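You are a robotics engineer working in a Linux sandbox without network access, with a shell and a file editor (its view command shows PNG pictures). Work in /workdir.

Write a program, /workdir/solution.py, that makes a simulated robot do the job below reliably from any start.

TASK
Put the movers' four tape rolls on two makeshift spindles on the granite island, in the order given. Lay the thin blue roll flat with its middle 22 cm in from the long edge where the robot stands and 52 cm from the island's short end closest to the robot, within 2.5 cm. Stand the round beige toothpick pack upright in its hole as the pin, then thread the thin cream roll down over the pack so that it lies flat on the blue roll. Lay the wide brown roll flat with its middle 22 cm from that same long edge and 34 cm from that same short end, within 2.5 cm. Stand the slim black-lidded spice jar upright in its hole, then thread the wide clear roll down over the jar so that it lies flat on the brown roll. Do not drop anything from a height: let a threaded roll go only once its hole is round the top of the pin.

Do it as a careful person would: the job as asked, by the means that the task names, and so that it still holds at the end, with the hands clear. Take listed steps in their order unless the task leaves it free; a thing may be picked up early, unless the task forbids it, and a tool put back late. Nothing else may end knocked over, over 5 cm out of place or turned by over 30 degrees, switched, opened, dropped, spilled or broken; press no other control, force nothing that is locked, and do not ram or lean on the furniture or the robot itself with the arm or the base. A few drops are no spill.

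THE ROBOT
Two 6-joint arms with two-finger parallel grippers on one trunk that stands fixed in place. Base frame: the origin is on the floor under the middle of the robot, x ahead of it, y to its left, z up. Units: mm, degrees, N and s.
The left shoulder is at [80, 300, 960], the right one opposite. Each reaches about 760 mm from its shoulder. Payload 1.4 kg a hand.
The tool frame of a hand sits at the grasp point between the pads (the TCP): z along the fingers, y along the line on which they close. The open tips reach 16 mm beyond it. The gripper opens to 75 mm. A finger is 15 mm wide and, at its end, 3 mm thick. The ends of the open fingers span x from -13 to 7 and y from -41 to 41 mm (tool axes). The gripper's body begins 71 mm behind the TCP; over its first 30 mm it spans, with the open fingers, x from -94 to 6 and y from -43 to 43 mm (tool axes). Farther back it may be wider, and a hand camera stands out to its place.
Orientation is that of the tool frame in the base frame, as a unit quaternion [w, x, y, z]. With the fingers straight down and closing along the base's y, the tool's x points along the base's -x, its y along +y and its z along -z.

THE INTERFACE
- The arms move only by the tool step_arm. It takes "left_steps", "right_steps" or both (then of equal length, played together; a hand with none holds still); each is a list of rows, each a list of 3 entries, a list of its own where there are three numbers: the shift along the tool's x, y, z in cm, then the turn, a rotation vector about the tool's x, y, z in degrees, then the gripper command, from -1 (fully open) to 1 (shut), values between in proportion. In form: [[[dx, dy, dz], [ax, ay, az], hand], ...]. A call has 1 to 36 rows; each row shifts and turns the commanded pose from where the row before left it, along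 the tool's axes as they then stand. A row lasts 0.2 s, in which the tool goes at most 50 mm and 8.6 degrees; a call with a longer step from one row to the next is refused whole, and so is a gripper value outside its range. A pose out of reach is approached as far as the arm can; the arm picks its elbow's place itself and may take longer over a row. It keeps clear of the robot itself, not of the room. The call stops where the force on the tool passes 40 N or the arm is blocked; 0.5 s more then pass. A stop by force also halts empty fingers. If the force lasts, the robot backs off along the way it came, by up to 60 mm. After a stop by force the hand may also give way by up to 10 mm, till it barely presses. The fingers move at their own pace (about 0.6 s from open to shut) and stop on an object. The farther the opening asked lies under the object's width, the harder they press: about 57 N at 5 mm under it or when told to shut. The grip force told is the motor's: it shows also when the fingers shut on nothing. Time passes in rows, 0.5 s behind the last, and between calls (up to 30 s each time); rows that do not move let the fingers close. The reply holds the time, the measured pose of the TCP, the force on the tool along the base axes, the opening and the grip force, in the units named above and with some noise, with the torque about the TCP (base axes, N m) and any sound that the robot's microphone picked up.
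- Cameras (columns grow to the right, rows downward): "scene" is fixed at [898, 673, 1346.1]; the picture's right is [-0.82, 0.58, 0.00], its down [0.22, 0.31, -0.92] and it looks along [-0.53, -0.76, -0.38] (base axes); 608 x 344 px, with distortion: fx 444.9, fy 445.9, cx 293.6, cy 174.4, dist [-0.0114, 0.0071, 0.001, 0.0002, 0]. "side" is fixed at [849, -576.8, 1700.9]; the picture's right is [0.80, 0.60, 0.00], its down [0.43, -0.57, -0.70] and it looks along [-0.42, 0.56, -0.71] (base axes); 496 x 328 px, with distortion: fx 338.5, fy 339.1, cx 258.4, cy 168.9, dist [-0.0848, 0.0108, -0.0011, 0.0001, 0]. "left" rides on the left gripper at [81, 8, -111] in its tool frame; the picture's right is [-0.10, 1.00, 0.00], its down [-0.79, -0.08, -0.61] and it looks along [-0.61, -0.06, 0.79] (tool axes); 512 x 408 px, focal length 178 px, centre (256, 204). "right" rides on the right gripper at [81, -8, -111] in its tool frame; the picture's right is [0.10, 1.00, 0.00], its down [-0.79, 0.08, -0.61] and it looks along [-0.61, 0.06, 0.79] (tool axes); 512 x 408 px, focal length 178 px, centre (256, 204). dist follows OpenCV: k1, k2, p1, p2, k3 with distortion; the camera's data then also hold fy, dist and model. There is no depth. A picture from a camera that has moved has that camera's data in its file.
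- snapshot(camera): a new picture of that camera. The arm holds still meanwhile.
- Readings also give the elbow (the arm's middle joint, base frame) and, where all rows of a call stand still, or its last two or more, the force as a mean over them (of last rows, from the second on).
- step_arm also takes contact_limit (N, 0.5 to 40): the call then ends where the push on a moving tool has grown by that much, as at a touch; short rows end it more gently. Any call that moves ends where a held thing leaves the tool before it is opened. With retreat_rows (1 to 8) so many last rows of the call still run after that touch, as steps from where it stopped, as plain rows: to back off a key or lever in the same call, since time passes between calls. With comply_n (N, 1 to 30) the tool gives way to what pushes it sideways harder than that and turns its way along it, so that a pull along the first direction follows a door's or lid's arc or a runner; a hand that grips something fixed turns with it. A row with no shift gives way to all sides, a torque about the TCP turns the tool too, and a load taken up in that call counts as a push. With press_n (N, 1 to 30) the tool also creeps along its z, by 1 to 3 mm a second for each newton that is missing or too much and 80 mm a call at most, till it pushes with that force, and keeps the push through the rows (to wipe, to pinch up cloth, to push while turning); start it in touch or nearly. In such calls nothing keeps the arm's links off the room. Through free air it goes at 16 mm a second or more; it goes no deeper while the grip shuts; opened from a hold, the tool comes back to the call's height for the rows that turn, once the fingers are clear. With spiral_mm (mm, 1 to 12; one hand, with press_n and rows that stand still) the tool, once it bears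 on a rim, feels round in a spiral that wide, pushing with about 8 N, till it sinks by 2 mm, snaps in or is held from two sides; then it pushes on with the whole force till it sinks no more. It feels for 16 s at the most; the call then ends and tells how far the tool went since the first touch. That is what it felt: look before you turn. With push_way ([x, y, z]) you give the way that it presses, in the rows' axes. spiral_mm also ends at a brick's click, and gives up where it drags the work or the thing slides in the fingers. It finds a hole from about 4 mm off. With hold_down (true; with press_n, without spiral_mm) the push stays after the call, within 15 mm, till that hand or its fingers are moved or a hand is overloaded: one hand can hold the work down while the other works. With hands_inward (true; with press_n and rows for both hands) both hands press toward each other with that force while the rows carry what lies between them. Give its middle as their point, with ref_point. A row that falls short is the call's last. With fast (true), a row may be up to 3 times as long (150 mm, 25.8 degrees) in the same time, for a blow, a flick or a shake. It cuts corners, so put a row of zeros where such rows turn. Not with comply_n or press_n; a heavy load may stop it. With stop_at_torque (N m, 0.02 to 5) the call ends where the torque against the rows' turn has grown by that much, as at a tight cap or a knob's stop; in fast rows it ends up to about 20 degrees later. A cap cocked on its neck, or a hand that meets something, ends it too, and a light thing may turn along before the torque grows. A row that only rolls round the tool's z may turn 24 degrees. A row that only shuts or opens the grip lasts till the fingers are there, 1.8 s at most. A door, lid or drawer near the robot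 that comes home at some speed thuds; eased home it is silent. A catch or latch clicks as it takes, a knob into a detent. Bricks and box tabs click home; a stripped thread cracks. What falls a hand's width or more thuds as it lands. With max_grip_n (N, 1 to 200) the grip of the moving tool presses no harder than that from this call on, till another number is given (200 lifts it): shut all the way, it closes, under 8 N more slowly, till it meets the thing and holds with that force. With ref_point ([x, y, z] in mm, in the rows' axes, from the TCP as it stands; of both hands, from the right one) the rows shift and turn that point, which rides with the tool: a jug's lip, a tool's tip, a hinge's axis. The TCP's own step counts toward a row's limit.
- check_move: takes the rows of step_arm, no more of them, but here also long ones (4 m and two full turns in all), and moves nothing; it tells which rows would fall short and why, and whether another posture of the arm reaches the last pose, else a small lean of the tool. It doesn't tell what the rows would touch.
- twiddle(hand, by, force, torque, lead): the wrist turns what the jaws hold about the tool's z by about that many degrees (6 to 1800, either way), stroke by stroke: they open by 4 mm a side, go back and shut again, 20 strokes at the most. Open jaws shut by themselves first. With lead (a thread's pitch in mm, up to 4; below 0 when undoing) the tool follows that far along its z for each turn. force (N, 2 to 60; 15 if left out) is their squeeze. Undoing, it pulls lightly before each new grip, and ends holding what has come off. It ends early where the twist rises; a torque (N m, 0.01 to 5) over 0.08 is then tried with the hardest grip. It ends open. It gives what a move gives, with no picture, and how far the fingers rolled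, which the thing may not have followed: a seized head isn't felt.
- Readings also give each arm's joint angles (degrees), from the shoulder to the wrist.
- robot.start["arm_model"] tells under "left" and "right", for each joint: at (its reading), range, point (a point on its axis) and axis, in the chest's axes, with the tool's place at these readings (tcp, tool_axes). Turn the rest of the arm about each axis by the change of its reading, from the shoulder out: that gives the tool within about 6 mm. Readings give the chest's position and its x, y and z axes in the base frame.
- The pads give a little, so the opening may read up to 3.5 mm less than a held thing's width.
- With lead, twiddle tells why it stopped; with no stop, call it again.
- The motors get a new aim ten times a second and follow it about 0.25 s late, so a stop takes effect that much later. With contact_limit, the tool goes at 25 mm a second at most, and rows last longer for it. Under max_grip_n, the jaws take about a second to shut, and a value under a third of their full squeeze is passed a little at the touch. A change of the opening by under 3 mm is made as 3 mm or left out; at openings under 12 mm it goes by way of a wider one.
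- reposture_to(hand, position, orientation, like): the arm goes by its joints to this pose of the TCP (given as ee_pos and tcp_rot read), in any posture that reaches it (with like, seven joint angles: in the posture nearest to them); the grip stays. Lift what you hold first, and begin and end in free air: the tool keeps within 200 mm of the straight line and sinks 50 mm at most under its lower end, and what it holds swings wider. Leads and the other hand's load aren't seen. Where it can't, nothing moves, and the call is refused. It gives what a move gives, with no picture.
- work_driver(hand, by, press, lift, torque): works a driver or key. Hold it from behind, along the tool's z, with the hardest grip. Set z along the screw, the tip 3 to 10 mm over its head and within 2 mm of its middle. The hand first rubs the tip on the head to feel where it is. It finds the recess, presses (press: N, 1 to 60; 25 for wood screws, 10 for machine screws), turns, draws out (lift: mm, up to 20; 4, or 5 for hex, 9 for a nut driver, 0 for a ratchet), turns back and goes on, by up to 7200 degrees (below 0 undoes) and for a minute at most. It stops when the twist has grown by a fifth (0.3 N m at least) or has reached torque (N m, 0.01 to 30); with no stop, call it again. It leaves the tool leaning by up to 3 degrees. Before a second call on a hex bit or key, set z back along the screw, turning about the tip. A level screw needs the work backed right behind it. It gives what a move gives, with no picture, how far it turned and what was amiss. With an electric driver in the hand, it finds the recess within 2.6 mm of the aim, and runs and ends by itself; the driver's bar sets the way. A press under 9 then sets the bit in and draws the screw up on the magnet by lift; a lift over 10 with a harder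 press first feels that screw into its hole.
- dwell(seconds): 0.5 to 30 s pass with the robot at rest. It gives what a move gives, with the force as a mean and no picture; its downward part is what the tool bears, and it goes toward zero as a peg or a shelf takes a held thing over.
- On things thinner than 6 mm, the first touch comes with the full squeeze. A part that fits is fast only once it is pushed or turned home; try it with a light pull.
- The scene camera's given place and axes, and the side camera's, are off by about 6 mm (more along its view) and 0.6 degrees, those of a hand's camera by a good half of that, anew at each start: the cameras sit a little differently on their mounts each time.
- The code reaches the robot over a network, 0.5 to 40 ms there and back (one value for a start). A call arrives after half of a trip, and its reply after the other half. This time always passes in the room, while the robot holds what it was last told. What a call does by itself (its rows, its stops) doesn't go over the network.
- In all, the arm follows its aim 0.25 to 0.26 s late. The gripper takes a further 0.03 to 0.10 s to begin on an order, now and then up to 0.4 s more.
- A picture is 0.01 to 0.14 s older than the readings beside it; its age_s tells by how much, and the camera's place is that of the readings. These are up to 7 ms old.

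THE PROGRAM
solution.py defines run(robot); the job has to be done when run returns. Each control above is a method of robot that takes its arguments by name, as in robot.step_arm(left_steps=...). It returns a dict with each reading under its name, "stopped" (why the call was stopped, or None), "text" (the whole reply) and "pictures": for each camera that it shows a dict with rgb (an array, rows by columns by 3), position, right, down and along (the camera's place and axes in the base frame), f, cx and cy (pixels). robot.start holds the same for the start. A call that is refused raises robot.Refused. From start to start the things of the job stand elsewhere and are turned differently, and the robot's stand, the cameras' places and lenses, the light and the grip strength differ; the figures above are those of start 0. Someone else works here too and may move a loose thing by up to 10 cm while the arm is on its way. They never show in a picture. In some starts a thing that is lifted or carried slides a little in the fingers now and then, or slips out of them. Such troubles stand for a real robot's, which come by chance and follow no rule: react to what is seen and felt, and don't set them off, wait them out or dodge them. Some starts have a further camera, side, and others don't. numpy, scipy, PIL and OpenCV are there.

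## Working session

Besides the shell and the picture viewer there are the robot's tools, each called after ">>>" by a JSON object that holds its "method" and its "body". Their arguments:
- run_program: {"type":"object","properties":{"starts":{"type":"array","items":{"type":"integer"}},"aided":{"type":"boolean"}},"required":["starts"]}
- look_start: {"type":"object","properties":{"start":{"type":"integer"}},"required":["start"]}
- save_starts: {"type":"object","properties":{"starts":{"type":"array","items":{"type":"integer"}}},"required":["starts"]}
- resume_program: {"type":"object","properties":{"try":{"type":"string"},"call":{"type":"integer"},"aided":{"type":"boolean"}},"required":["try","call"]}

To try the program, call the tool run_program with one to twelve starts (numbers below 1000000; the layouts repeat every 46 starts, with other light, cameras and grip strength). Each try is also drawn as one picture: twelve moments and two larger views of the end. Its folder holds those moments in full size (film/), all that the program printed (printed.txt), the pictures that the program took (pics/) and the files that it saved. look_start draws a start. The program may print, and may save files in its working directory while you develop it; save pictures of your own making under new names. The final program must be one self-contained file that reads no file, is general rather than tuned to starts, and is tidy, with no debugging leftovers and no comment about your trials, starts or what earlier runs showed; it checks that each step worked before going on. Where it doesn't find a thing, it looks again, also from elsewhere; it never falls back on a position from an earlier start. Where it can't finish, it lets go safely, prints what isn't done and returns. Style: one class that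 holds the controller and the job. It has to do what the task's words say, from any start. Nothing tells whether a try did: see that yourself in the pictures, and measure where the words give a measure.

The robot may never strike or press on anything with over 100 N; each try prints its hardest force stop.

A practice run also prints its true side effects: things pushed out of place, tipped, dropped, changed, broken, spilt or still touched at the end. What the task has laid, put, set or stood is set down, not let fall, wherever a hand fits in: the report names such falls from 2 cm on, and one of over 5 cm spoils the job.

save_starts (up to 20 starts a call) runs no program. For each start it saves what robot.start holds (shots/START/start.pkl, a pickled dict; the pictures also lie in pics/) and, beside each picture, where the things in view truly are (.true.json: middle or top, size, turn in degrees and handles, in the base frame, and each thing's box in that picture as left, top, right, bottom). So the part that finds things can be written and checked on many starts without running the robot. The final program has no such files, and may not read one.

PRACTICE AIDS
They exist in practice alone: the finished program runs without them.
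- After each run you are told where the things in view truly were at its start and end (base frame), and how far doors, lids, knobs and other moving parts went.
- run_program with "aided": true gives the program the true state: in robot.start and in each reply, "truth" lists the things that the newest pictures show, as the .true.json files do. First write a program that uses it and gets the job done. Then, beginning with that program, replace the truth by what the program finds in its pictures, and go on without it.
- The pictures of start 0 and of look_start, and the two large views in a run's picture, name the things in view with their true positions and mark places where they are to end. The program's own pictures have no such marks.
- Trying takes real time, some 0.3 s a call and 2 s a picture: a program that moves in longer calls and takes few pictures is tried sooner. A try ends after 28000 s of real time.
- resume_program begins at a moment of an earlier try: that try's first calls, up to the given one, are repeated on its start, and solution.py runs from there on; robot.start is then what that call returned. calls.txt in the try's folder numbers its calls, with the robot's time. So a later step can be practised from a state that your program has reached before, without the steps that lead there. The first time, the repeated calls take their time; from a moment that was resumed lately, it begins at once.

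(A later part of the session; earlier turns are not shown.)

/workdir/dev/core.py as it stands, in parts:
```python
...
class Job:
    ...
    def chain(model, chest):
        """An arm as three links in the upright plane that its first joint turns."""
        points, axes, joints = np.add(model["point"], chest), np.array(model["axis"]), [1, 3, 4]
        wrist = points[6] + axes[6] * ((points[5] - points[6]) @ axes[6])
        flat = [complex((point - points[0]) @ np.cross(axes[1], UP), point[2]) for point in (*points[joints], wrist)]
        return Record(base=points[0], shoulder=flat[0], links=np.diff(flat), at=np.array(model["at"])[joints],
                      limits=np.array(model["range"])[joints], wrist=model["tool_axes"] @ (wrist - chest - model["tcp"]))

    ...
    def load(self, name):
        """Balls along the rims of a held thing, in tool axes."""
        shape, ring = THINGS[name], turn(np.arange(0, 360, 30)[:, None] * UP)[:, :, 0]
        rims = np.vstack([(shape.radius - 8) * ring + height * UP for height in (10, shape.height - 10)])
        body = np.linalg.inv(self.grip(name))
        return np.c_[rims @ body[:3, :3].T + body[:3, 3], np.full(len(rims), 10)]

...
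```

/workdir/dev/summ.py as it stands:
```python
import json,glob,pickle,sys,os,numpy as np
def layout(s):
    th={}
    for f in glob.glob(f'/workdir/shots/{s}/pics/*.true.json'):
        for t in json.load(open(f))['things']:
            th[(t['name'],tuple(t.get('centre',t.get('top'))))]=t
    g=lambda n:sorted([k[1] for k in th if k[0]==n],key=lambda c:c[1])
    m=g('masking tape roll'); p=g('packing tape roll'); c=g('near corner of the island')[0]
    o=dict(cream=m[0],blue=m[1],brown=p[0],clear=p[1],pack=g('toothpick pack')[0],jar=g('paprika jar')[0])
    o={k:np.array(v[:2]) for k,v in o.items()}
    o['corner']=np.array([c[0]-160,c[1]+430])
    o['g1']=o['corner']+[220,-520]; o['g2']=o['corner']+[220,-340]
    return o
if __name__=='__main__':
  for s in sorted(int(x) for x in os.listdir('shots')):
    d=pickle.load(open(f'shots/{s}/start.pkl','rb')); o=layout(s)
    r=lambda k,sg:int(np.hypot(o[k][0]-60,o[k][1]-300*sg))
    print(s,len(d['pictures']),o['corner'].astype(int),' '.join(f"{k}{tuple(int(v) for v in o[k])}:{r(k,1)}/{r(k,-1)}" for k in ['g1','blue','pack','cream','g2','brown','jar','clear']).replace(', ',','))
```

```bash
cd /workdir; grep -h REPLY runs/01[3-7]*/notes.txt runs/018_start7/notes.txt runs/018_start17/notes.txt | cut -c1-220 | head -40; echo; head -8 runs/015_start15/moves.txt; head -8 runs/018_start17/moves.txt; head -12 runs/018_start15/calls.txt | cut -c1-400; ls runs/018_start15 runs/015_start15; cat dev/p1.py
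```

```text
  REPLY 293 {'stopped': None, 'clock': 285.6, 'left hand out of reach, approached as far as the arm can': 'row 2 (row 2: the arm is stretched; short by 5.0 mm and 1.0 degrees)'}
  REPLY 491 {'stopped': None, 'clock': 489.9, 'heard': 'crash'}
  REPLY 102 {'stopped': None, 'clock': 101.0, 'right hand out of reach, approached as far as the arm can': 'row 2 (row 2: the arm is stretched; short by 4.0 mm and 1.0 degrees)'}

1 3.1 left aim [ 303.3  300.3 1032.6] at [ 303.2  300.4 1032.6] [-0.3, 5.0, 0.0, 87.5, 88.3, 89.5, -0.3] [-0.4, -0.8, -0.6] 75.1
2 3.8 right aim [ 237.2 -462.7 1034.5] at [ 237.3 -462.7 1034.5] [-36.2, 1.4, 0.0, 90.8, 87.5, 90.3, -35.9] [0.6, -0.1, 0.2] 75.1
3 5.6 left aim [ 330.  400. 1092.] at [ 327.6  398.4 1092. ] [-23.7, -2.8, 0.0, 81.3, 81.4, 75.3, -35.8] [-4.4, -3.1, -6.2] 75.1
4 7.6 right aim [ 330. -400. 1092.] at [ 327.9 -400.6 1088.4] [-24.4, -1.7, 0.0, 81.1, 82.0, 74.5, -36.7] [-1.1, -0.7, -1.0] 75.1
5 8.3 left aim [ 330.  400. 1092.] at [ 327.7  398.3 1092.1] [-23.7, -2.8, 0.0, 81.3, 81.4, 75.3, -35.8] [-2.0, -2.2, -3.5] 75.1
7 9.6 right aim [ 330. -400. 1092.] at [ 327.9 -400.6 1088.5] [-24.4, -1.7, 0.0, 81.0, 82.0, 74.5, -36.7] [-1.6, -1.0, -2.3] 75.1
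9 12.1 right aim [ 376.8 -261.6 1025.4] at [ 377.1 -260.4 1030.1] [8.6, -8.1, 0.0, 103.5, 53.4, 95.0, 7.9] [-0.2, -1.9, 1.5] 46.1
10 12.8 right aim [ 376.8 -261.6 1025.4] at [ 377.1 -260.4 1030.1] [8.6, -8.1, 0.0, 103.5, 53.4, 95.0, 7.9] [0.5, -0.6, 1.4] 46.1
1 3.7 left aim [ 306.3  301.6 1020. ] at [ 305.   302.1 1017.9] [-0.2, 4.4, 0.0, 91.4, 84.4, 90.3, -0.5] [-2.2, -0.5, -1.9] 75.1
2 5.2 right aim [ 304.4 -301.  1020. ] at [ 305.2 -301.2 1017.9] [0.1, 4.8, 0.0, 91.1, 84.8, 90.4, -0.2] [-3.2, 0.9, -3.7] 75.1
3 7.2 left aim [ 330.  400. 1092.] at [ 328.7  400.4 1091. ] [-24.1, -2.0, 0.0, 80.8, 81.8, 75.0, -36.4] [0.9, 0.1, 0.4] 75.1
4 9.1 right aim [ 330. -400. 1092.] at [ 328.  -399.4 1089.6] [-24.0, -2.3, 0.0, 81.4, 81.5, 75.0, -36.0] [-2.2, 1.6, -2.5] 75.1
5 9.8 left aim [ 330.  400. 1092.] at [ 328.9  400.4 1091.1] [-24.1, -2.0, 0.0, 80.8, 81.7, 75.0, -36.4] [-0.6, -0.2, -1.1] 75.1
7 10.9 right aim [ 330. -400. 1092.] at [ 328.1 -399.4 1089.7] [-24.0, -2.3, 0.0, 81.4, 81.5, 75.0, -36.0] [-1.0, 1.3, -2.9] 75.1
9 14.3 right aim [ 396.7 -114.2 1019. ] at [ 395.2 -114.8 1018.6] [29.0, -1.7, 0.0, 103.6, 38.7, 92.0, 7.2] [-1.5, -1.1, 0.4] 45.9
10 15.1 right aim [ 396.7 -114.2 1019. ] at [ 395.2 -114.8 1018.6] [29.0, -1.7, 0.0, 103.6, 38.7, 92.0, 7.2] [-0.7, -1.6, 0.0] 45.9
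1 2.8 s step_arm
2 3.5 s step_arm
3 4.2 s step_arm
4 5.0 s step_arm
5 5.7 s step_arm
6 5.7 s snapshot
7 6.8 s step_arm
8 6.8 s snapshot
9 8.3 s step_arm
10 9.0 s step_arm
11 9.1 s snapshot
12 10.0 s step_arm
runs/015_start15:
calls.txt
film
film.png
log.pkl
moves.txt
notes.txt
pics
printed.txt
solution.py

runs/018_start15:
calls.txt
film
film.png
log.pkl
moves.txt
notes.txt
pics
printed.txt
solution.py
import sys,time,pickle,numpy as np
from core import *
from summ import layout
np.set_printoptions(precision=0,suppress=True,linewidth=200)
def job(s):
    j=Job(Record(start=pickle.load(open(f'../shots/{s}/start.pkl','rb')))); o=layout(s)
    for n in THINGS: j.stand(n,np.r_[o[n],TOP],1)
    j.assume('long edge',o['corner'][0],1); j.assume('short end',o['corner'][1],1); j.found|=set(EDGES); j.unsure=set()
    return j
def one(s):
    j=job(s); out=f'{s}:'; t=time.time()
    for _ in range(12):
        n=next((n for n in STEPS if not j.done(n)),None)
        if not n: break
        try: p=j.choose(n)
        except RuntimeError as e: out+=' FAIL '+str(e); break
        out+=f" {p.name}{'*'+str(p.target[:2]) if p.step is ASIDE else ''} {p.hand[0]}{np.degrees(np.arccos(-p.stance[2,2])):.0f}"+(f"s{np.hypot(*p.stance[:2,3]):.0f}" if p.name in('jar','pack') else '')+f"h{np.degrees(np.arctan2(-p.stance[0,1],p.stance[1,1])-np.arctan2(*j.outward(p.hand,j.pose(p.name)[:3])[1::-1])):.0f}/{p.cost:.0f}"
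        j.stand(p.name,p.target,1)
    return out+f' {time.time()-t:.1f}s'
if __name__=='__main__':
    from multiprocessing import Pool
    with Pool(2) as P: print('\n'.join(P.map(one,[int(a) for a in sys.argv[1:]] or range(34),1)))
```

```bash
cd /workdir; awk '/PICK jar/{f=1} f' runs/018_start7/notes.txt | cut -c1-230 | head -120
```

```text
PICK jar left cost 91 tilt 86 off [-17.    0.7  92.6] at [832.5 267.5 914.3] to [607.   85.6 914. ] aside False t=262.1 call 271
  #46 look left pick:1029 H[-5.6 -1.  11.9 -0.5 -3.   1.1] jar[ 4.   0.7 -0.1]t0 | jar:0.51/0.80/1 blue- brown- clear- cream- pack-
  steer 8 miss[-0.4  0.3 -4.5] ang 0.4 lag[-0.5  0.9  3.9] F[-3.0, -0.1, -1.6] w74.8
  #47 look left pick:1035 H[-9.2 -0.5 11.6 -0.5 -3.   1.2] jar[ 5.   0.4 -0.1]t0 | jar:0.49/0.59/3 blue- brown- clear- cream- pack-
  steer 5 miss[-18.    1.1   0.3] ang 0.6 lag[ 0.7  1.1 -7.6] F[-9.7, 0.1, -0.2] w74.8
  #48 look left close_in:1013 H[-13.5   0.1  11.6  -0.4  -2.9   1.3] jar[ 5.   0.4 -0.1]t0 | jar:0.42/0.59/0 blue- brown- clear- cream- pack-
  REPLY 293 {'stopped': None, 'clock': 285.6, 'left hand out of reach, approached as far as the arm can': 'row 2 (row 2: the arm is stretched; short by 5.0 mm and 1.0 degrees)'}
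  steer 9 miss[-31.8   1.3  -8.7] ang 2.1 lag[4.3 0.5 9.1] F[2.9, 0.4, -1.8] w74.8
  #49 look left close_in:1013 H[-19.    1.    9.2  -0.5  -2.9   1.4] jar[ 5.   0.3 -0.1]t0 | jar:0.44/0.59/0 blue- brown- clear- cream- pack-
  jaws 0 0.0 39.9
Setback: the fingers have not caught the jar
  jaws 20 20.0 0.0
  steer 8 miss[-9.4  0.5  9. ] ang 1.5 lag[  8.3  -0.9 -13.9] F[-3.0, -0.5, 1.4] w20.0
  #50 look scene survey:974 H[ 2.8 -1.1 -1.3  0.2 -0.2  0.1] jar[ 5.3  0.2 -0.1]t0 | brown:0.82/0.65/1 cream:0.76/0.70/1 clear:0.87/0.74/4 blue:0.52/0.75/0 jar:0.43/0.62/0 pack:0.51/0.59/2 long edge:0.71/0.62/0 short end:0.88/0.77
PICK jar left cost 95 tilt 86 off [-17.    0.7  92.6] at [834.3 267.1 914.2] to [607.   85.6 914. ] aside False t=310.0 call 315
  #51 look left pick:1029 H[-6.9  0.6 13.2 -0.8 -2.9  1.4] jar[ 5.3  0.2 -0.1]t0 | jar:0.52/0.80/1 blue- brown- clear- cream- pack-
  steer 2 miss[-0.4 -0.1 -1.3] ang 0.5 lag[ 7.7 -0.7 -0.3] F[-8.1, 0.4, 0.4] w75.0
  #52 look left pick:1035 H[-10.3   1.4  12.   -0.8  -3.    1.4] jar[ 5.4  0.1 -0.1]t0 | jar:0.48/0.59/1 blue- brown- clear- cream- pack-
  steer 11 miss[-23.1   0.7   4.1] ang 2.4 lag[  5.3  -0.9 -20.1] F[-4.5, 1.0, 2.1] w75.0
  #53 look left close_in:1013 H[-11.5   1.6  12.2  -0.8  -3.    1.4] jar[ 5.5  0.1 -0.1]t0 | jar:0.40/0.57/0 blue- brown- clear- cream- pack-
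  steer 9 miss[-28.5   1.1  -6.5] ang 1.1 lag[ 4.  -1.2 14.6] F[0.8, -0.6, -1.2] w75.0
  #54 look left close_in:1013 H[-17.7   1.8   9.4  -0.8  -2.9   1.4] jar[ 5.5  0.1 -0.1]t0 | jar:0.41/0.55/0 blue- brown- clear- cream- pack-
  jaws 0 0.0 40.2
Setback: the fingers have not caught the jar
  jaws 20 20.0 0.0
  steer 2 miss[-12.4   1.4  -1.4] ang 1.1 lag[ 3.3 -1.   7.4] F[-3.2, 0.4, -1.7] w20.0
  #55 look scene survey:974 H[ 3.3 -1.4 -1.2  0.2 -0.2  0.2] jar[ 6.5  0.1 -0.1]t0 | brown:0.82/0.61/1 cream:0.75/0.69/0 clear:0.87/0.74/1 blue:0.53/0.76/0 jar:0.42/0.59/1 pack:0.51/0.59/2 long edge:0.71/0.63/0 short end:0.88/0.77
PICK jar left cost 96 tilt 86 off [-17.    0.7  92.6] at [834.5 267.  914.2] to [607.   85.8 914. ] aside False t=352.7 call 353
  #56 look left pick:1029 H[-6.2  1.3 12.8 -0.9 -3.   1.4] jar[ 6.5  0.1 -0.1]t0 | jar:0.51/0.78/0 blue- brown- clear- cream- pack-
  steer 2 miss[0.3 0.5 0.1] ang 0.5 lag[ 7.  -1.7 -1.5] F[-8.4, 0.2, -0.1] w75.0
  #57 look left pick:1035 H[-9.6  1.8 11.8 -0.9 -3.   1.4] jar[ 6.6  0.  -0.1]t0 | jar:0.50/0.63/1 blue- brown- clear- cream- pack-
  steer 5 miss[-24.4   0.7   2. ] ang 1.4 lag[ 5.2 -0.6 -9.8] F[-1.2, 0.0, 1.6] w75.0
  #58 look left close_in:1013 H[-10.9   1.9  11.7  -0.8  -3.1   1.4] jar[ 6.6  0.  -0.1]t0 | jar:0.39/0.59/0 blue- brown- clear- cream- pack-
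  steer 2 miss[-24.6   1.7  24.1] ang 3.8 lag[  4.3  -1.2 -20.5] F[-4.2, 0.5, 2.9] w75.0
  #59 look left close_in:1013 H[ 3.3  0.5 16.7 -1.  -3.   1.2] jar[ 6.6  0.1 -0.1]t0 | jar:0.37/0.70/1 blue- brown- clear- cream- pack-
  steer 9 miss[-8.7 -0.   8.7] ang 1.3 lag[ 5.3  1.6 -2.3] F[4.0, 0.3, 1.5] w75.0
  #60 look left close_in:1013 H[-17.5   1.1  10.1  -1.   -3.    1.2] jar[ 6.6  0.2 -0.1]t0 | jar:0.38/0.55/1 blue- brown- clear- cream- pack-
  jaws 0 0.0 39.4
Setback: the fingers have not caught the jar
  jaws 20 20.0 0.1
  steer 8 miss[-14.4   0.3   2.2] ang 0.2 lag[3.8 0.5 7.9] F[5.5, 0.2, -1.5] w20.0
  #61 look scene survey:974 H[ 3.3 -1.8 -1.1  0.2 -0.2  0.2] jar[ 6.6  1.1 -0.1]t0 clear[12.6  2.2  2.5]t0 | brown:0.82/0.64/1 cream:0.76/0.69/0 clear:0.87/0.79/6 blue:0.52/0.76/0 jar:0.40/0.64/0 pack:0.50/0.61/1 long edge:0.70/0.
PICK jar left cost 100 tilt 86 off [-17.    0.7  92.6] at [834.6 266.9 914.3] to [607.1  86.  914. ] aside False t=401.1 call 397
  #62 look left pick:1029 H[-5.4  0.9 12.9 -1.2 -3.   1.2] jar[ 6.6  1.1 -0.1]t0 clear[12.6  2.2  2.5]t0 | jar:0.53/0.78/0 blue- brown- clear- cream- pack-
  steer 2 miss[ 0.6 -0.4  1.3] ang 0.7 lag[ 7.3  2.1 -1.2] F[-9.1, 0.8, -0.3] w74.8
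  #63 look left pick:1035 H[-9.2  1.2 12.1 -1.3 -3.   1.2] jar[ 6.7  1.  -0.1]t0 clear[12.6  2.2  2.5]t0 | jar:0.51/0.62/2 blue- brown- clear- cream- pack-
  steer 10 miss[-22.6   1.3   3.3] ang 1.9 lag[  3.3  -0.1 -22.9] F[-6.4, -0.4, 1.3] w74.8
  #64 look left close_in:1013 H[-10.7   1.3  12.4  -1.2  -3.    1.3] jar[ 6.7  1.  -0.1]t0 clear[12.6  2.2  2.5]t0 | jar:0.43/0.57/0 blue- brown- clear- cream- pack-
  steer 9 miss[-25.2   1.3  -1.5] ang 0.6 lag[5.7 0.4 1.2] F[3.2, -0.3, -0.4] w74.8
  #65 look left close_in:1013 H[-14.1   1.7  10.5  -1.2  -2.9   1.4] jar[ 6.7  1.  -0.1]t0 clear[12.6  2.2  2.5]t0 | jar:0.45/0.56/0 blue- brown- clear- cream- pack-
  steer 2 miss[-25.4   1.   39.6] ang 5.8 lag[  5.5   0.9 -45.1] F[-2.9, 0.6, 5.1] w74.8
  #66 look left close_in:1013 H[ 0.8  1.4 14.8 -1.1 -3.   1.5] jar[ 6.7  0.9 -0.1]t0 clear[12.7  2.2  2.5]t0 | jar:0.45/0.50/1 blue- brown- clear- cream- pack-
  steer 2 miss[-11.1   1.3  32.6] ang 4.0 lag[  5.2  -0.3 -23.6] F[-3.5, -0.3, 2.6] w74.8
  #67 look left close_in:1013 H[ 5.9  0.5 17.1 -1.2 -2.9  1.2] jar[ 6.7  1.  -0.1]t0 clear[12.6  2.2  2.5]t0 | jar:0.38/0.67/1 blue- brown- clear- cream- pack-
  steer 2 miss[-5.5 -0.2 46.9] ang 5.8 lag[  4.6   0.8 -29.3] F[-0.6, 0.6, 2.6] w74.8
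  #68 look left close_in:1013 H[ 0.8  0.4 16.3 -1.2 -2.9  1.2] jar[ 6.7  1.  -0.1]t0 clear[12.6  2.2  2.5]t0 | jar:0.45/0.65/0 blue- brown- clear- cream- pack-
Setback: the fingers do not get round the jar
  steer 6 miss[-7.3 -0.1 28.5] ang 1.3 lag[  7.    1.2 -21.6] F[-4.8, 0.5, 1.1] w74.8
PICK jar left cost 95 tilt 86 off [-17.    0.7  92.6] at [834.8 266.9 914.3] to [607.1  86.  914. ] aside False t=454.0 call 454
  #69 look left pick:1029 H[-5.4  0.  13.  -0.7 -2.8  1.1] jar[ 6.7  1.1 -0.1]t0 clear[12.6  2.2  2.5]t0 | jar:0.49/0.76/0 blue- brown- clear- cream- pack-
  steer 2 miss[-0.3 -0.2 -0.9] ang 0.4 lag[ 7.3  2.3 -0.1] F[-6.7, -0.4, -0.7] w74.8
  #70 look left pick:1035 H[-9.  -0.3 12.3 -0.8 -2.8  1.1] jar[ 6.8  1.1 -0.1]t0 clear[12.7  2.2  2.5]t0 | jar:0.49/0.59/1 blue- brown- clear- cream- pack-
  steer 8 miss[-21.6   1.1   4.4] ang 2.2 lag[  5.2   2.5 -20.6] F[-8.4, 0.3, 2.3] w74.8
  #71 look left close_in:1013 H[-7.9 -1.  13.8 -0.9 -2.8  1. ] jar[ 6.8  1.2 -0.1]t0 clear[12.7  2.2  2.5]t0 | jar:0.44/0.52/1 blue- brown- clear- cream- pack-
  steer 9 miss[-21.8   0.6  16.9] ang 2.5 lag[  5.8   2.2 -11.7] F[-7.1, -0.1, 1.1] w74.8
  #72 look left close_in:1013 H[-10.4  -0.6  13.2  -0.8  -2.8   1.1] jar[ 6.8  1.2 -0.1]t0 clear[12.7  2.2  2.5]t0 | jar:0.44/0.69/0 blue- brown- clear- cream- pack-
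  steer 3 miss[-22.5   1.6   1. ] ang 0.5 lag[  5.4   1.7 -12.8] F[-0.2, 0.1, 1.6] w74.8
  #73 look left close_in:1013 H[-5.8 -0.6 12.5 -0.8 -2.8  1. ] jar[ 6.8  1.2 -0.1]t0 clear[12.7  2.2  2.5]t0 | jar:0.46/0.56/0 blue- brown- clear- cream- pack-
  jaws 0 0.0 39.8
Setback: the fingers have not caught the jar
  REPLY 491 {'stopped': None, 'clock': 489.9, 'heard': 'crash'}
  jaws 20 20.0 0.0
  steer 2 miss[-8.1  0.9 21.9] ang 4.5 lag[  6.4   1.3 -20.9] F[-6.0, -0.4, 1.9] w20.0
  #74 look scene survey:974 H[ 3.5 -2.1 -1.   0.2 -0.2  0.2] jar[-6265.  20941.2 61006.9]t148 clear[11.2  1.7  2.8]t0 | brown:0.83/0.62/0 cream:0.75/0.69/0 clear:0.86/0.78/3 blue:0.52/0.77/0 jar:0.05/0.15/-1! pack:0.50/0.60/1 jar?
  #75 look side survey:974 H[ 3.9  2.1  0.2  0.1 -0.1  0. ] jar[-6265.4 20941.2 61006.9]t148 | clear:0.43/0.50/6 brown:0.68/0.61/1 cream:0.69/0.69/0 blue:0.47/0.79/0 jar-0.00/0.09/-1! pack:0.50/0.63/0 long edge:0.69/0.75/0 short e
  #76 look left survey:974 H[ 1.2  7.7  8.3 -2.3 -2.1  2.6] jar[-6265.9 20941.8 61006.9]t148 | clear:0.76/0.64/3 brown:0.72/0.62/5 cream:0.75/0.65/0 blue:0.60/0.79/0 pack:0.31/0.70/1 jar- long edge:0.89/0.93/0 short end:0.92/0.93/
  #77 look right survey:974 H[-2.2 -0.2 -3.3  0.6  2.3  1.2] jar[-6266.1 20941.9 61006.9]t148 | cream:0.78/0.67/2 brown:0.81/0.57/4 clear:0.84/0.77/5 blue:0.51/0.75/0 jar:0.00/0.06/-1! pack:0.45/0.69/0 long edge:0.93/0.92/0 short 
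  #78 look left survey:974 H[ 0.8 -0.4 10.  -0.4 -3.1  1.9] jar[-6266.2 20942.1 61006.9]t148 | brown:0.75/0.63/11 clear:0.69/0.81/3 cream:0.77/0.75/1 blue:0.59/0.73/0 jar:0.00/0.08/-1! pack:0.52/0.68/2 long edge:0.73/0.91/0 short 
  #79 look right survey:974 H[ 2.8 -5.  -3.1  2.6  2.   0.4] jar[-6266.4 20942.4 61006.9]t148 | brown:0.76/0.59/9 cream:0.80/0.68/2 clear:0.87/0.73/2 blue:0.58/0.79/0 pack:0.57/0.63/2 jar:0.01/0.10/-1! long edge:0.62/0.93/0 short 
  #80 look left survey:974 H[-1.1 10.2  3.3 -1.6 -1.6  2.2] jar[-6266.  20942.  61006.9]t148 | clear:0.77/0.66/10 brown:0.73/0.62/1 jar-0.00/0.10/-1! blue- cream- pack- long edge- short end:0.86/0.93/3
  #81 look right survey:974 H[-3.5  4.4  0.8  0.4  1.9  1.4] jar[-6266.1 20942.  61006.9]t148 | cream:0.66/0.62/7 blue:0.49/0.73/0 pack:0.32/0.61/1 jar:0.00/0.08/-1! brown:0.59/0.65/1 clear- long edge:0.56/0.84/1 short end-
  #82 look scene survey:974 H[ 6.8 -0.4 -0.4  0.2 -0.4  0.1] | brown:0.82/0.62/1 cream:0.76/0.69/0 clear:0.86/0.77/1 blue:0.53/0.75/0 pack:0.50/0.58/1 jar?:0.19/0.21/-1! long edge:0.72/0.63/0 short end:0.93/0.78/0
  #83 look side survey:974 H[ 3.1  2.5  0.2  0.1 -0.1 -0.1] | clear:0.42/0.50/1 brown:0.70/0.61/0 cream:0.70/0.68/0 blue:0.47/0.74/0 pack:0.51/0.63/0 jar?:0.33/0.13/-1! long edge:0.69/0.76/0 short end:0.54/0.42/1
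  #84 look left survey:974 H[ 0.1 10.4  6.5 -2.1 -2.1  2.4] | clear:0.79/0.65/2 brown:0.74/0.57/1 cream:0.72/0.66/0 blue:0.59/0.77/0 pack:0.34/0.73/0 long edge:0.90/0.93/0 short end:0.93/0.92/0
  #85 look right survey:974 H[-1.8 -0.7 -0.7  0.6  2.8  1.3] | cream:0.70/0.68/2 brown:0.82/0.55/2 clear:0.87/0.76/0 blue:0.47/0.75/0 pack:0.44/0.66/1 jar?:0.18/0.25/-1! long edge:0.93/0.93/0 short end:0.82/0.87/0
  #86 look left survey:974 H[-1.5 -0.3  9.8 -0.6 -3.3  1.8] | brown:0.74/0.64/13 clear:0.71/0.80/3 cream:0.75/0.73/1 blue:0.57/0.71/0 pack:0.48/0.67/2 jar?:0.13/0.14/-1! long edge:0.76/0.92/0 short end:0.66/0.73/1
  #87 look right survey:974 H[ 3.1 -5.7 -1.8  2.5  2.2  0.3] | brown:0.74/0.56/9 cream:0.79/0.68/2 clear:0.90/0.72/2 blue:0.59/0.78/0 pack:0.58/0.57/2 jar?:0.12/0.23/-1! long edge:0.65/0.94/0 short end:0.74/0.86/0
  #88 look left survey:974 H[-3.2 10.5  3.8 -1.7 -1.8  2.2] | clear:0.78/0.64/11 brown:0.73/0.60/2 blue- cream- pack- long edge- short end:0.88/0.93/3
  #89 look right survey:974 H[-2.8  3.3  1.4  0.4  2.1  1.4] | cream:0.69/0.62/7 blue:0.49/0.74/0 pack:0.34/0.63/1 brown:0.46/0.71/1 clear- jar?:0.20/0.33/-1! long edge:0.54/0.86/1 short end-
Stopped: not found: jar
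Not done: stand the spice jar in the brown roll; thread the clear roll over the jar
END {'blue': [607.0, -92.0, 914.0], 'brown': [609.0, 86.0, 914.0], 'clear': [452.0, 285.0, 915.0], 'jar': [834.0, 268.0, 914.0], 'cream': [607.0, -93.0, 938.0], 'pack': [608.0, -95.0, 914.0]} [385.9 426.3] calls 538
VERDICT mask(1,-1,12) mask(1,-2,36) toot(3,-4,33) pack(3,-5,24) pack(-153,193,24) papr(6500,-20764,-60957)t148
```

```bash
cd /workdir; awk '$1>=272 && $1<=312' runs/018_start7/moves.txt | cut -c1-170; cd dev; OMP_NUM_THREADS=1 python -c "
import pickle,numpy as np
from core import *
np.set_printoptions(precision=1,suppress=True,linewidth=200)
st=pickle.load(open('../shots/7/start.pkl','rb'))
m=st['arm_model']['left']
for k in m: print(k,np.array(m[k]).round(2).tolist())
j=Job(Record(start=st)); print(j.arms['left'].chain, abs(j.arms['left'].chain.links))
"
```

```text
272 267.8 left aim [ 705.6  272.9 1077.9] at [ 702.8  272.  1075.4] [2.2, 32.3, 0.0, 78.4, -12.8, 89.1, 1.3] [-7.4, 0.9, -1.3] 74.8
273 268.5 left aim [ 705.6  272.9 1077.9] at [ 702.7  272.  1075.4] [2.2, 32.3, 0.0, 78.4, -12.8, 89.1, 1.3] [-6.3, 0.0, -0.3] 74.8
275 270.4 left aim [ 761.1  270.6 1021.9] at [ 757.6  269.  1021.4] [2.3, 48.3, 0.0, 64.2, -14.6, 89.2, 1.2] [-8.2, 0.3, -0.3] 74.8
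276 271.3 left aim [ 765.6  271.9 1016.2] at [ 763.1  269.3 1017.4] [2.2, 49.9, 0.0, 62.3, -14.6, 89.2, 1.2] [-7.3, 0.2, -0.2] 74.8
277 272.3 left aim [ 769.1  274.2 1010.5] at [ 767.4  270.6 1012.1] [2.1, 51.4, 0.0, 60.9, -14.7, 89.1, 1.2] [-7.0, -0.9, 0.2] 74.8
278 273.2 left aim [ 768.3  275.2 1008.2] at [ 768.   272.4 1013.3] [1.9, 51.4, 0.0, 61.0, -15.2, 89.0, 1.1] [-3.6, 0.4, 0.7] 74.8
279 274.1 left aim [ 766.9  274.5 1004.7] at [ 767.9  272.2 1012.9] [1.9, 51.3, 0.0, 61.7, -16.3, 89.0, 1.1] [1.0, -0.7, 2.1] 74.8
280 275.0 left aim [ 765.7  273.9 1001.4] at [ 766.6  272.1 1006.7] [1.9, 51.2, 0.0, 63.0, -17.3, 89.0, 1.1] [1.6, -0.5, 1.4] 74.8
281 275.9 left aim [ 765.7  273.4 1003.2] at [ 766.6  272.2 1006.7] [1.9, 51.2, 0.0, 63.0, -17.2, 89.0, 1.1] [-1.2, -0.4, -0.1] 74.8
282 276.8 left aim [ 765.7  272.8 1005.8] at [ 766.6  271.6 1006.8] [2.0, 51.2, 0.0, 62.9, -17.2, 89.0, 1.1] [-0.7, 0.9, -0.8] 74.8
283 277.7 left aim [ 765.7  272.8 1009.3] at [ 766.2  271.9 1005.4] [2.0, 51.3, 0.0, 62.9, -16.8, 89.0, 1.1] [-3.0, -0.1, -1.6] 74.8
284 278.4 left aim [ 765.7  272.8 1009.3] at [ 766.2  271.9 1005.5] [2.0, 51.3, 0.0, 62.9, -16.8, 89.0, 1.1] [-3.0, 0.0, -1.2] 74.8
286 279.8 left aim [ 777.7  272.1 1007.2] at [ 777.   271.1 1016.4] [2.0, 53.8, 0.0, 56.8, -14.5, 89.0, 1.1] [-8.3, 0.1, -0.6] 74.8
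287 280.9 left aim [790.9 271.6 996.1] at [ 790.6  270.5 1002.4] [2.0, 58.9, 0.0, 50.0, -12.4, 89.0, 1.1] [-8.0, 0.2, 0.8] 74.8
288 282.0 left aim [802.5 270.9 994. ] at [ 802.9  269.2 1002.2] [2.1, 64.1, 0.0, 40.3, -8.0, 89.0, 1.2] [-7.6, 0.6, -0.3] 74.8
289 282.9 left aim [807.7 271.1 989.9] at [807.1 269.6 997.3] [2.0, 66.3, 0.0, 37.0, -6.8, 89.0, 1.1] [-7.1, 0.5, 0.3] 74.8
290 283.8 left aim [808.8 270.7 987.9] at [808.1 269.6 995.5] [2.0, 66.9, 0.0, 36.1, -6.5, 89.0, 1.1] [-9.7, 0.1, -0.2] 74.8
291 284.5 left aim [808.8 270.7 987.9] at [808.2 269.6 995.6] [2.0, 66.9, 0.0, 36.1, -6.5, 89.0, 1.1] [-9.0, 0.3, 0.1] 74.8
293 285.6 left aim [820.6 270.  991.1] at [814.  269.  973.3] [2.1, 75.8, 0.0, 20.2, 4.1, 89.0, 1.2] [1.4, -0.4, -1.2] 74.8
294 286.7 left aim [ 822.1  269.8 1007.1] at [ 817.5  269.5 1025.8] [2.0, 75.1, 0.0, 15.8, 2.6, 89.0, 1.2] [-0.3, -0.2, 1.0] 74.8
295 287.9 left aim [818.7 269.1 997.5] at [ 814.4  268.7 1001.2] [2.1, 75.8, 0.0, 16.1, 5.8, 89.0, 1.2] [1.3, 0.2, 0.2] 74.8
296 289.0 left aim [817.7 269.  998.5] at [813.4 268.7 994.1] [2.1, 73.6, 0.0, 21.4, 3.4, 89.0, 1.2] [5.1, -1.2, -2.3] 74.8
297 289.9 left aim [ 817.5  269.  1001.2] at [813.5 268.6 999.5] [2.1, 74.0, 0.0, 19.6, 4.5, 89.0, 1.2] [2.0, -0.5, 0.5] 74.8
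298 290.8 left aim [ 817.5  268.9 1002.6] at [813.4 268.1 999.3] [2.1, 74.1, 0.0, 19.5, 4.6, 89.0, 1.2] [0.2, 0.8, -1.0] 74.8
299 291.7 left aim [ 816.4  269.3 1004.7] at [813.3 268.5 999.5] [2.1, 73.9, 0.0, 19.8, 4.4, 89.0, 1.2] [4.1, 0.5, -0.9] 74.8
300 292.6 left aim [ 816.2  269.4 1007.8] at [ 811.3  269.  1014. ] [2.1, 73.0, 0.0, 18.8, 5.6, 89.0, 1.2] [-7.8, -0.1, 0.7] 74.8
301 293.5 left aim [ 816.   269.1 1005.6] at [811.7 268.6 996.5] [2.1, 73.8, 0.0, 20.0, 5.3, 89.0, 1.2] [2.9, 0.4, -1.8] 74.8
302 294.2 left aim [ 816.   269.1 1005.6] at [811.7 268.6 996.5] [2.1, 73.8, 0.0, 20.0, 5.3, 89.0, 1.2] [3.5, -0.3, -0.5] 74.8
304 296.1 left aim [ 816.   269.1 1005.6] at [ 811.6  268.6 1001.1] [2.1, 73.3, 0.0, 20.4, 4.9, 89.0, 1.1] [-0.3, -0.4, -0.4] 0.0
305 297.4 left aim [ 816.   269.1 1005.6] at [ 811.4  268.9 1012.5] [2.1, 73.6, 0.0, 17.8, 6.3, 89.0, 1.1] [0.9, 0.8, 0.8] 20.0
306 298.5 left aim [ 812.   269.3 1021.7] at [ 807.7  269.3 1007.3] [2.1, 72.7, 0.0, 19.0, 7.9, 89.0, 1.1] [-1.5, -0.3, -1.0] 20.0
307 300.1 left aim [ 801.8  269.5 1052.8] at [ 797.4  269.  1034.1] [2.1, 66.8, 0.0, 24.4, 8.7, 89.0, 1.1] [-4.3, 0.1, -3.4] 20.0
308 301.0 left aim [ 803.8  269.9 1060.3] at [ 798.2  270.5 1055.8] [2.0, 66.4, 0.0, 22.8, 8.0, 89.2, 1.1] [0.6, -0.3, -0.2] 20.0
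309 301.9 left aim [ 805.   268.8 1056.4] at [ 798.8  269.6 1051.2] [2.1, 66.5, 0.0, 23.5, 7.5, 89.2, 1.2] [2.2, -0.8, -0.8] 20.0
310 302.8 left aim [ 805.6  268.6 1054.2] at [ 799.4  269.5 1052.8] [2.1, 67.1, 0.0, 21.9, 8.2, 89.2, 1.2] [-0.2, 0.6, 0.5] 20.0
311 303.7 left aim [ 806.6  268.5 1051.4] at [ 799.6  269.7 1053. ] [2.1, 67.4, 0.0, 21.4, 8.4, 89.2, 1.2] [-0.3, 0.2, 0.6] 20.0
312 304.6 left aim [ 808.4  268.1 1047.1] at [ 800.5  268.9 1053.9] [2.2, 68.0, 0.0, 20.3, 8.6, 89.2, 1.2] [-1.7, -0.3, 0.9] 20.0
at [-0.21, 7.6, 0.0, 117.69, 55.61, 89.68, -0.25]
range [[-148.0, 173.0], [-88.0, 118.0], [0.0, 0.0], [2.0, 175.0], [-88.0, 88.0], [2.0, 178.0], [-118.0, 118.0]]
point [[60.0, 300.0, -40.9], [80.0, 300.0, 0.0], [80.0, 300.0, 0.0], [114.9, 300.2, 261.7], [349.6, 301.1, 169.1], [387.9, 301.2, 94.5], [347.9, 300.9, 59.8]]
axis [[0.0, 0.0, -1.0], [-0.0, 1.0, 0.0], [0.0, 0.0, 0.0], [-0.0, 1.0, 0.0], [-0.0, 1.0, 0.0], [1.0, 0.0, -0.02], [0.02, 0.01, 1.0]]Traceback (most recent call last):
  File "<string>", line 7, in <module>
    for k in m: print(k,np.array(m[k]).round(2).tolist())
                        ~~~~~~~~~~~~~~~~~~~~^^^
numpy._core._exceptions._UFuncOutputCastingError: Cannot cast ufunc 'multiply' output from dtype('float64') to dtype('bool') with casting rule 'same_kind'
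```

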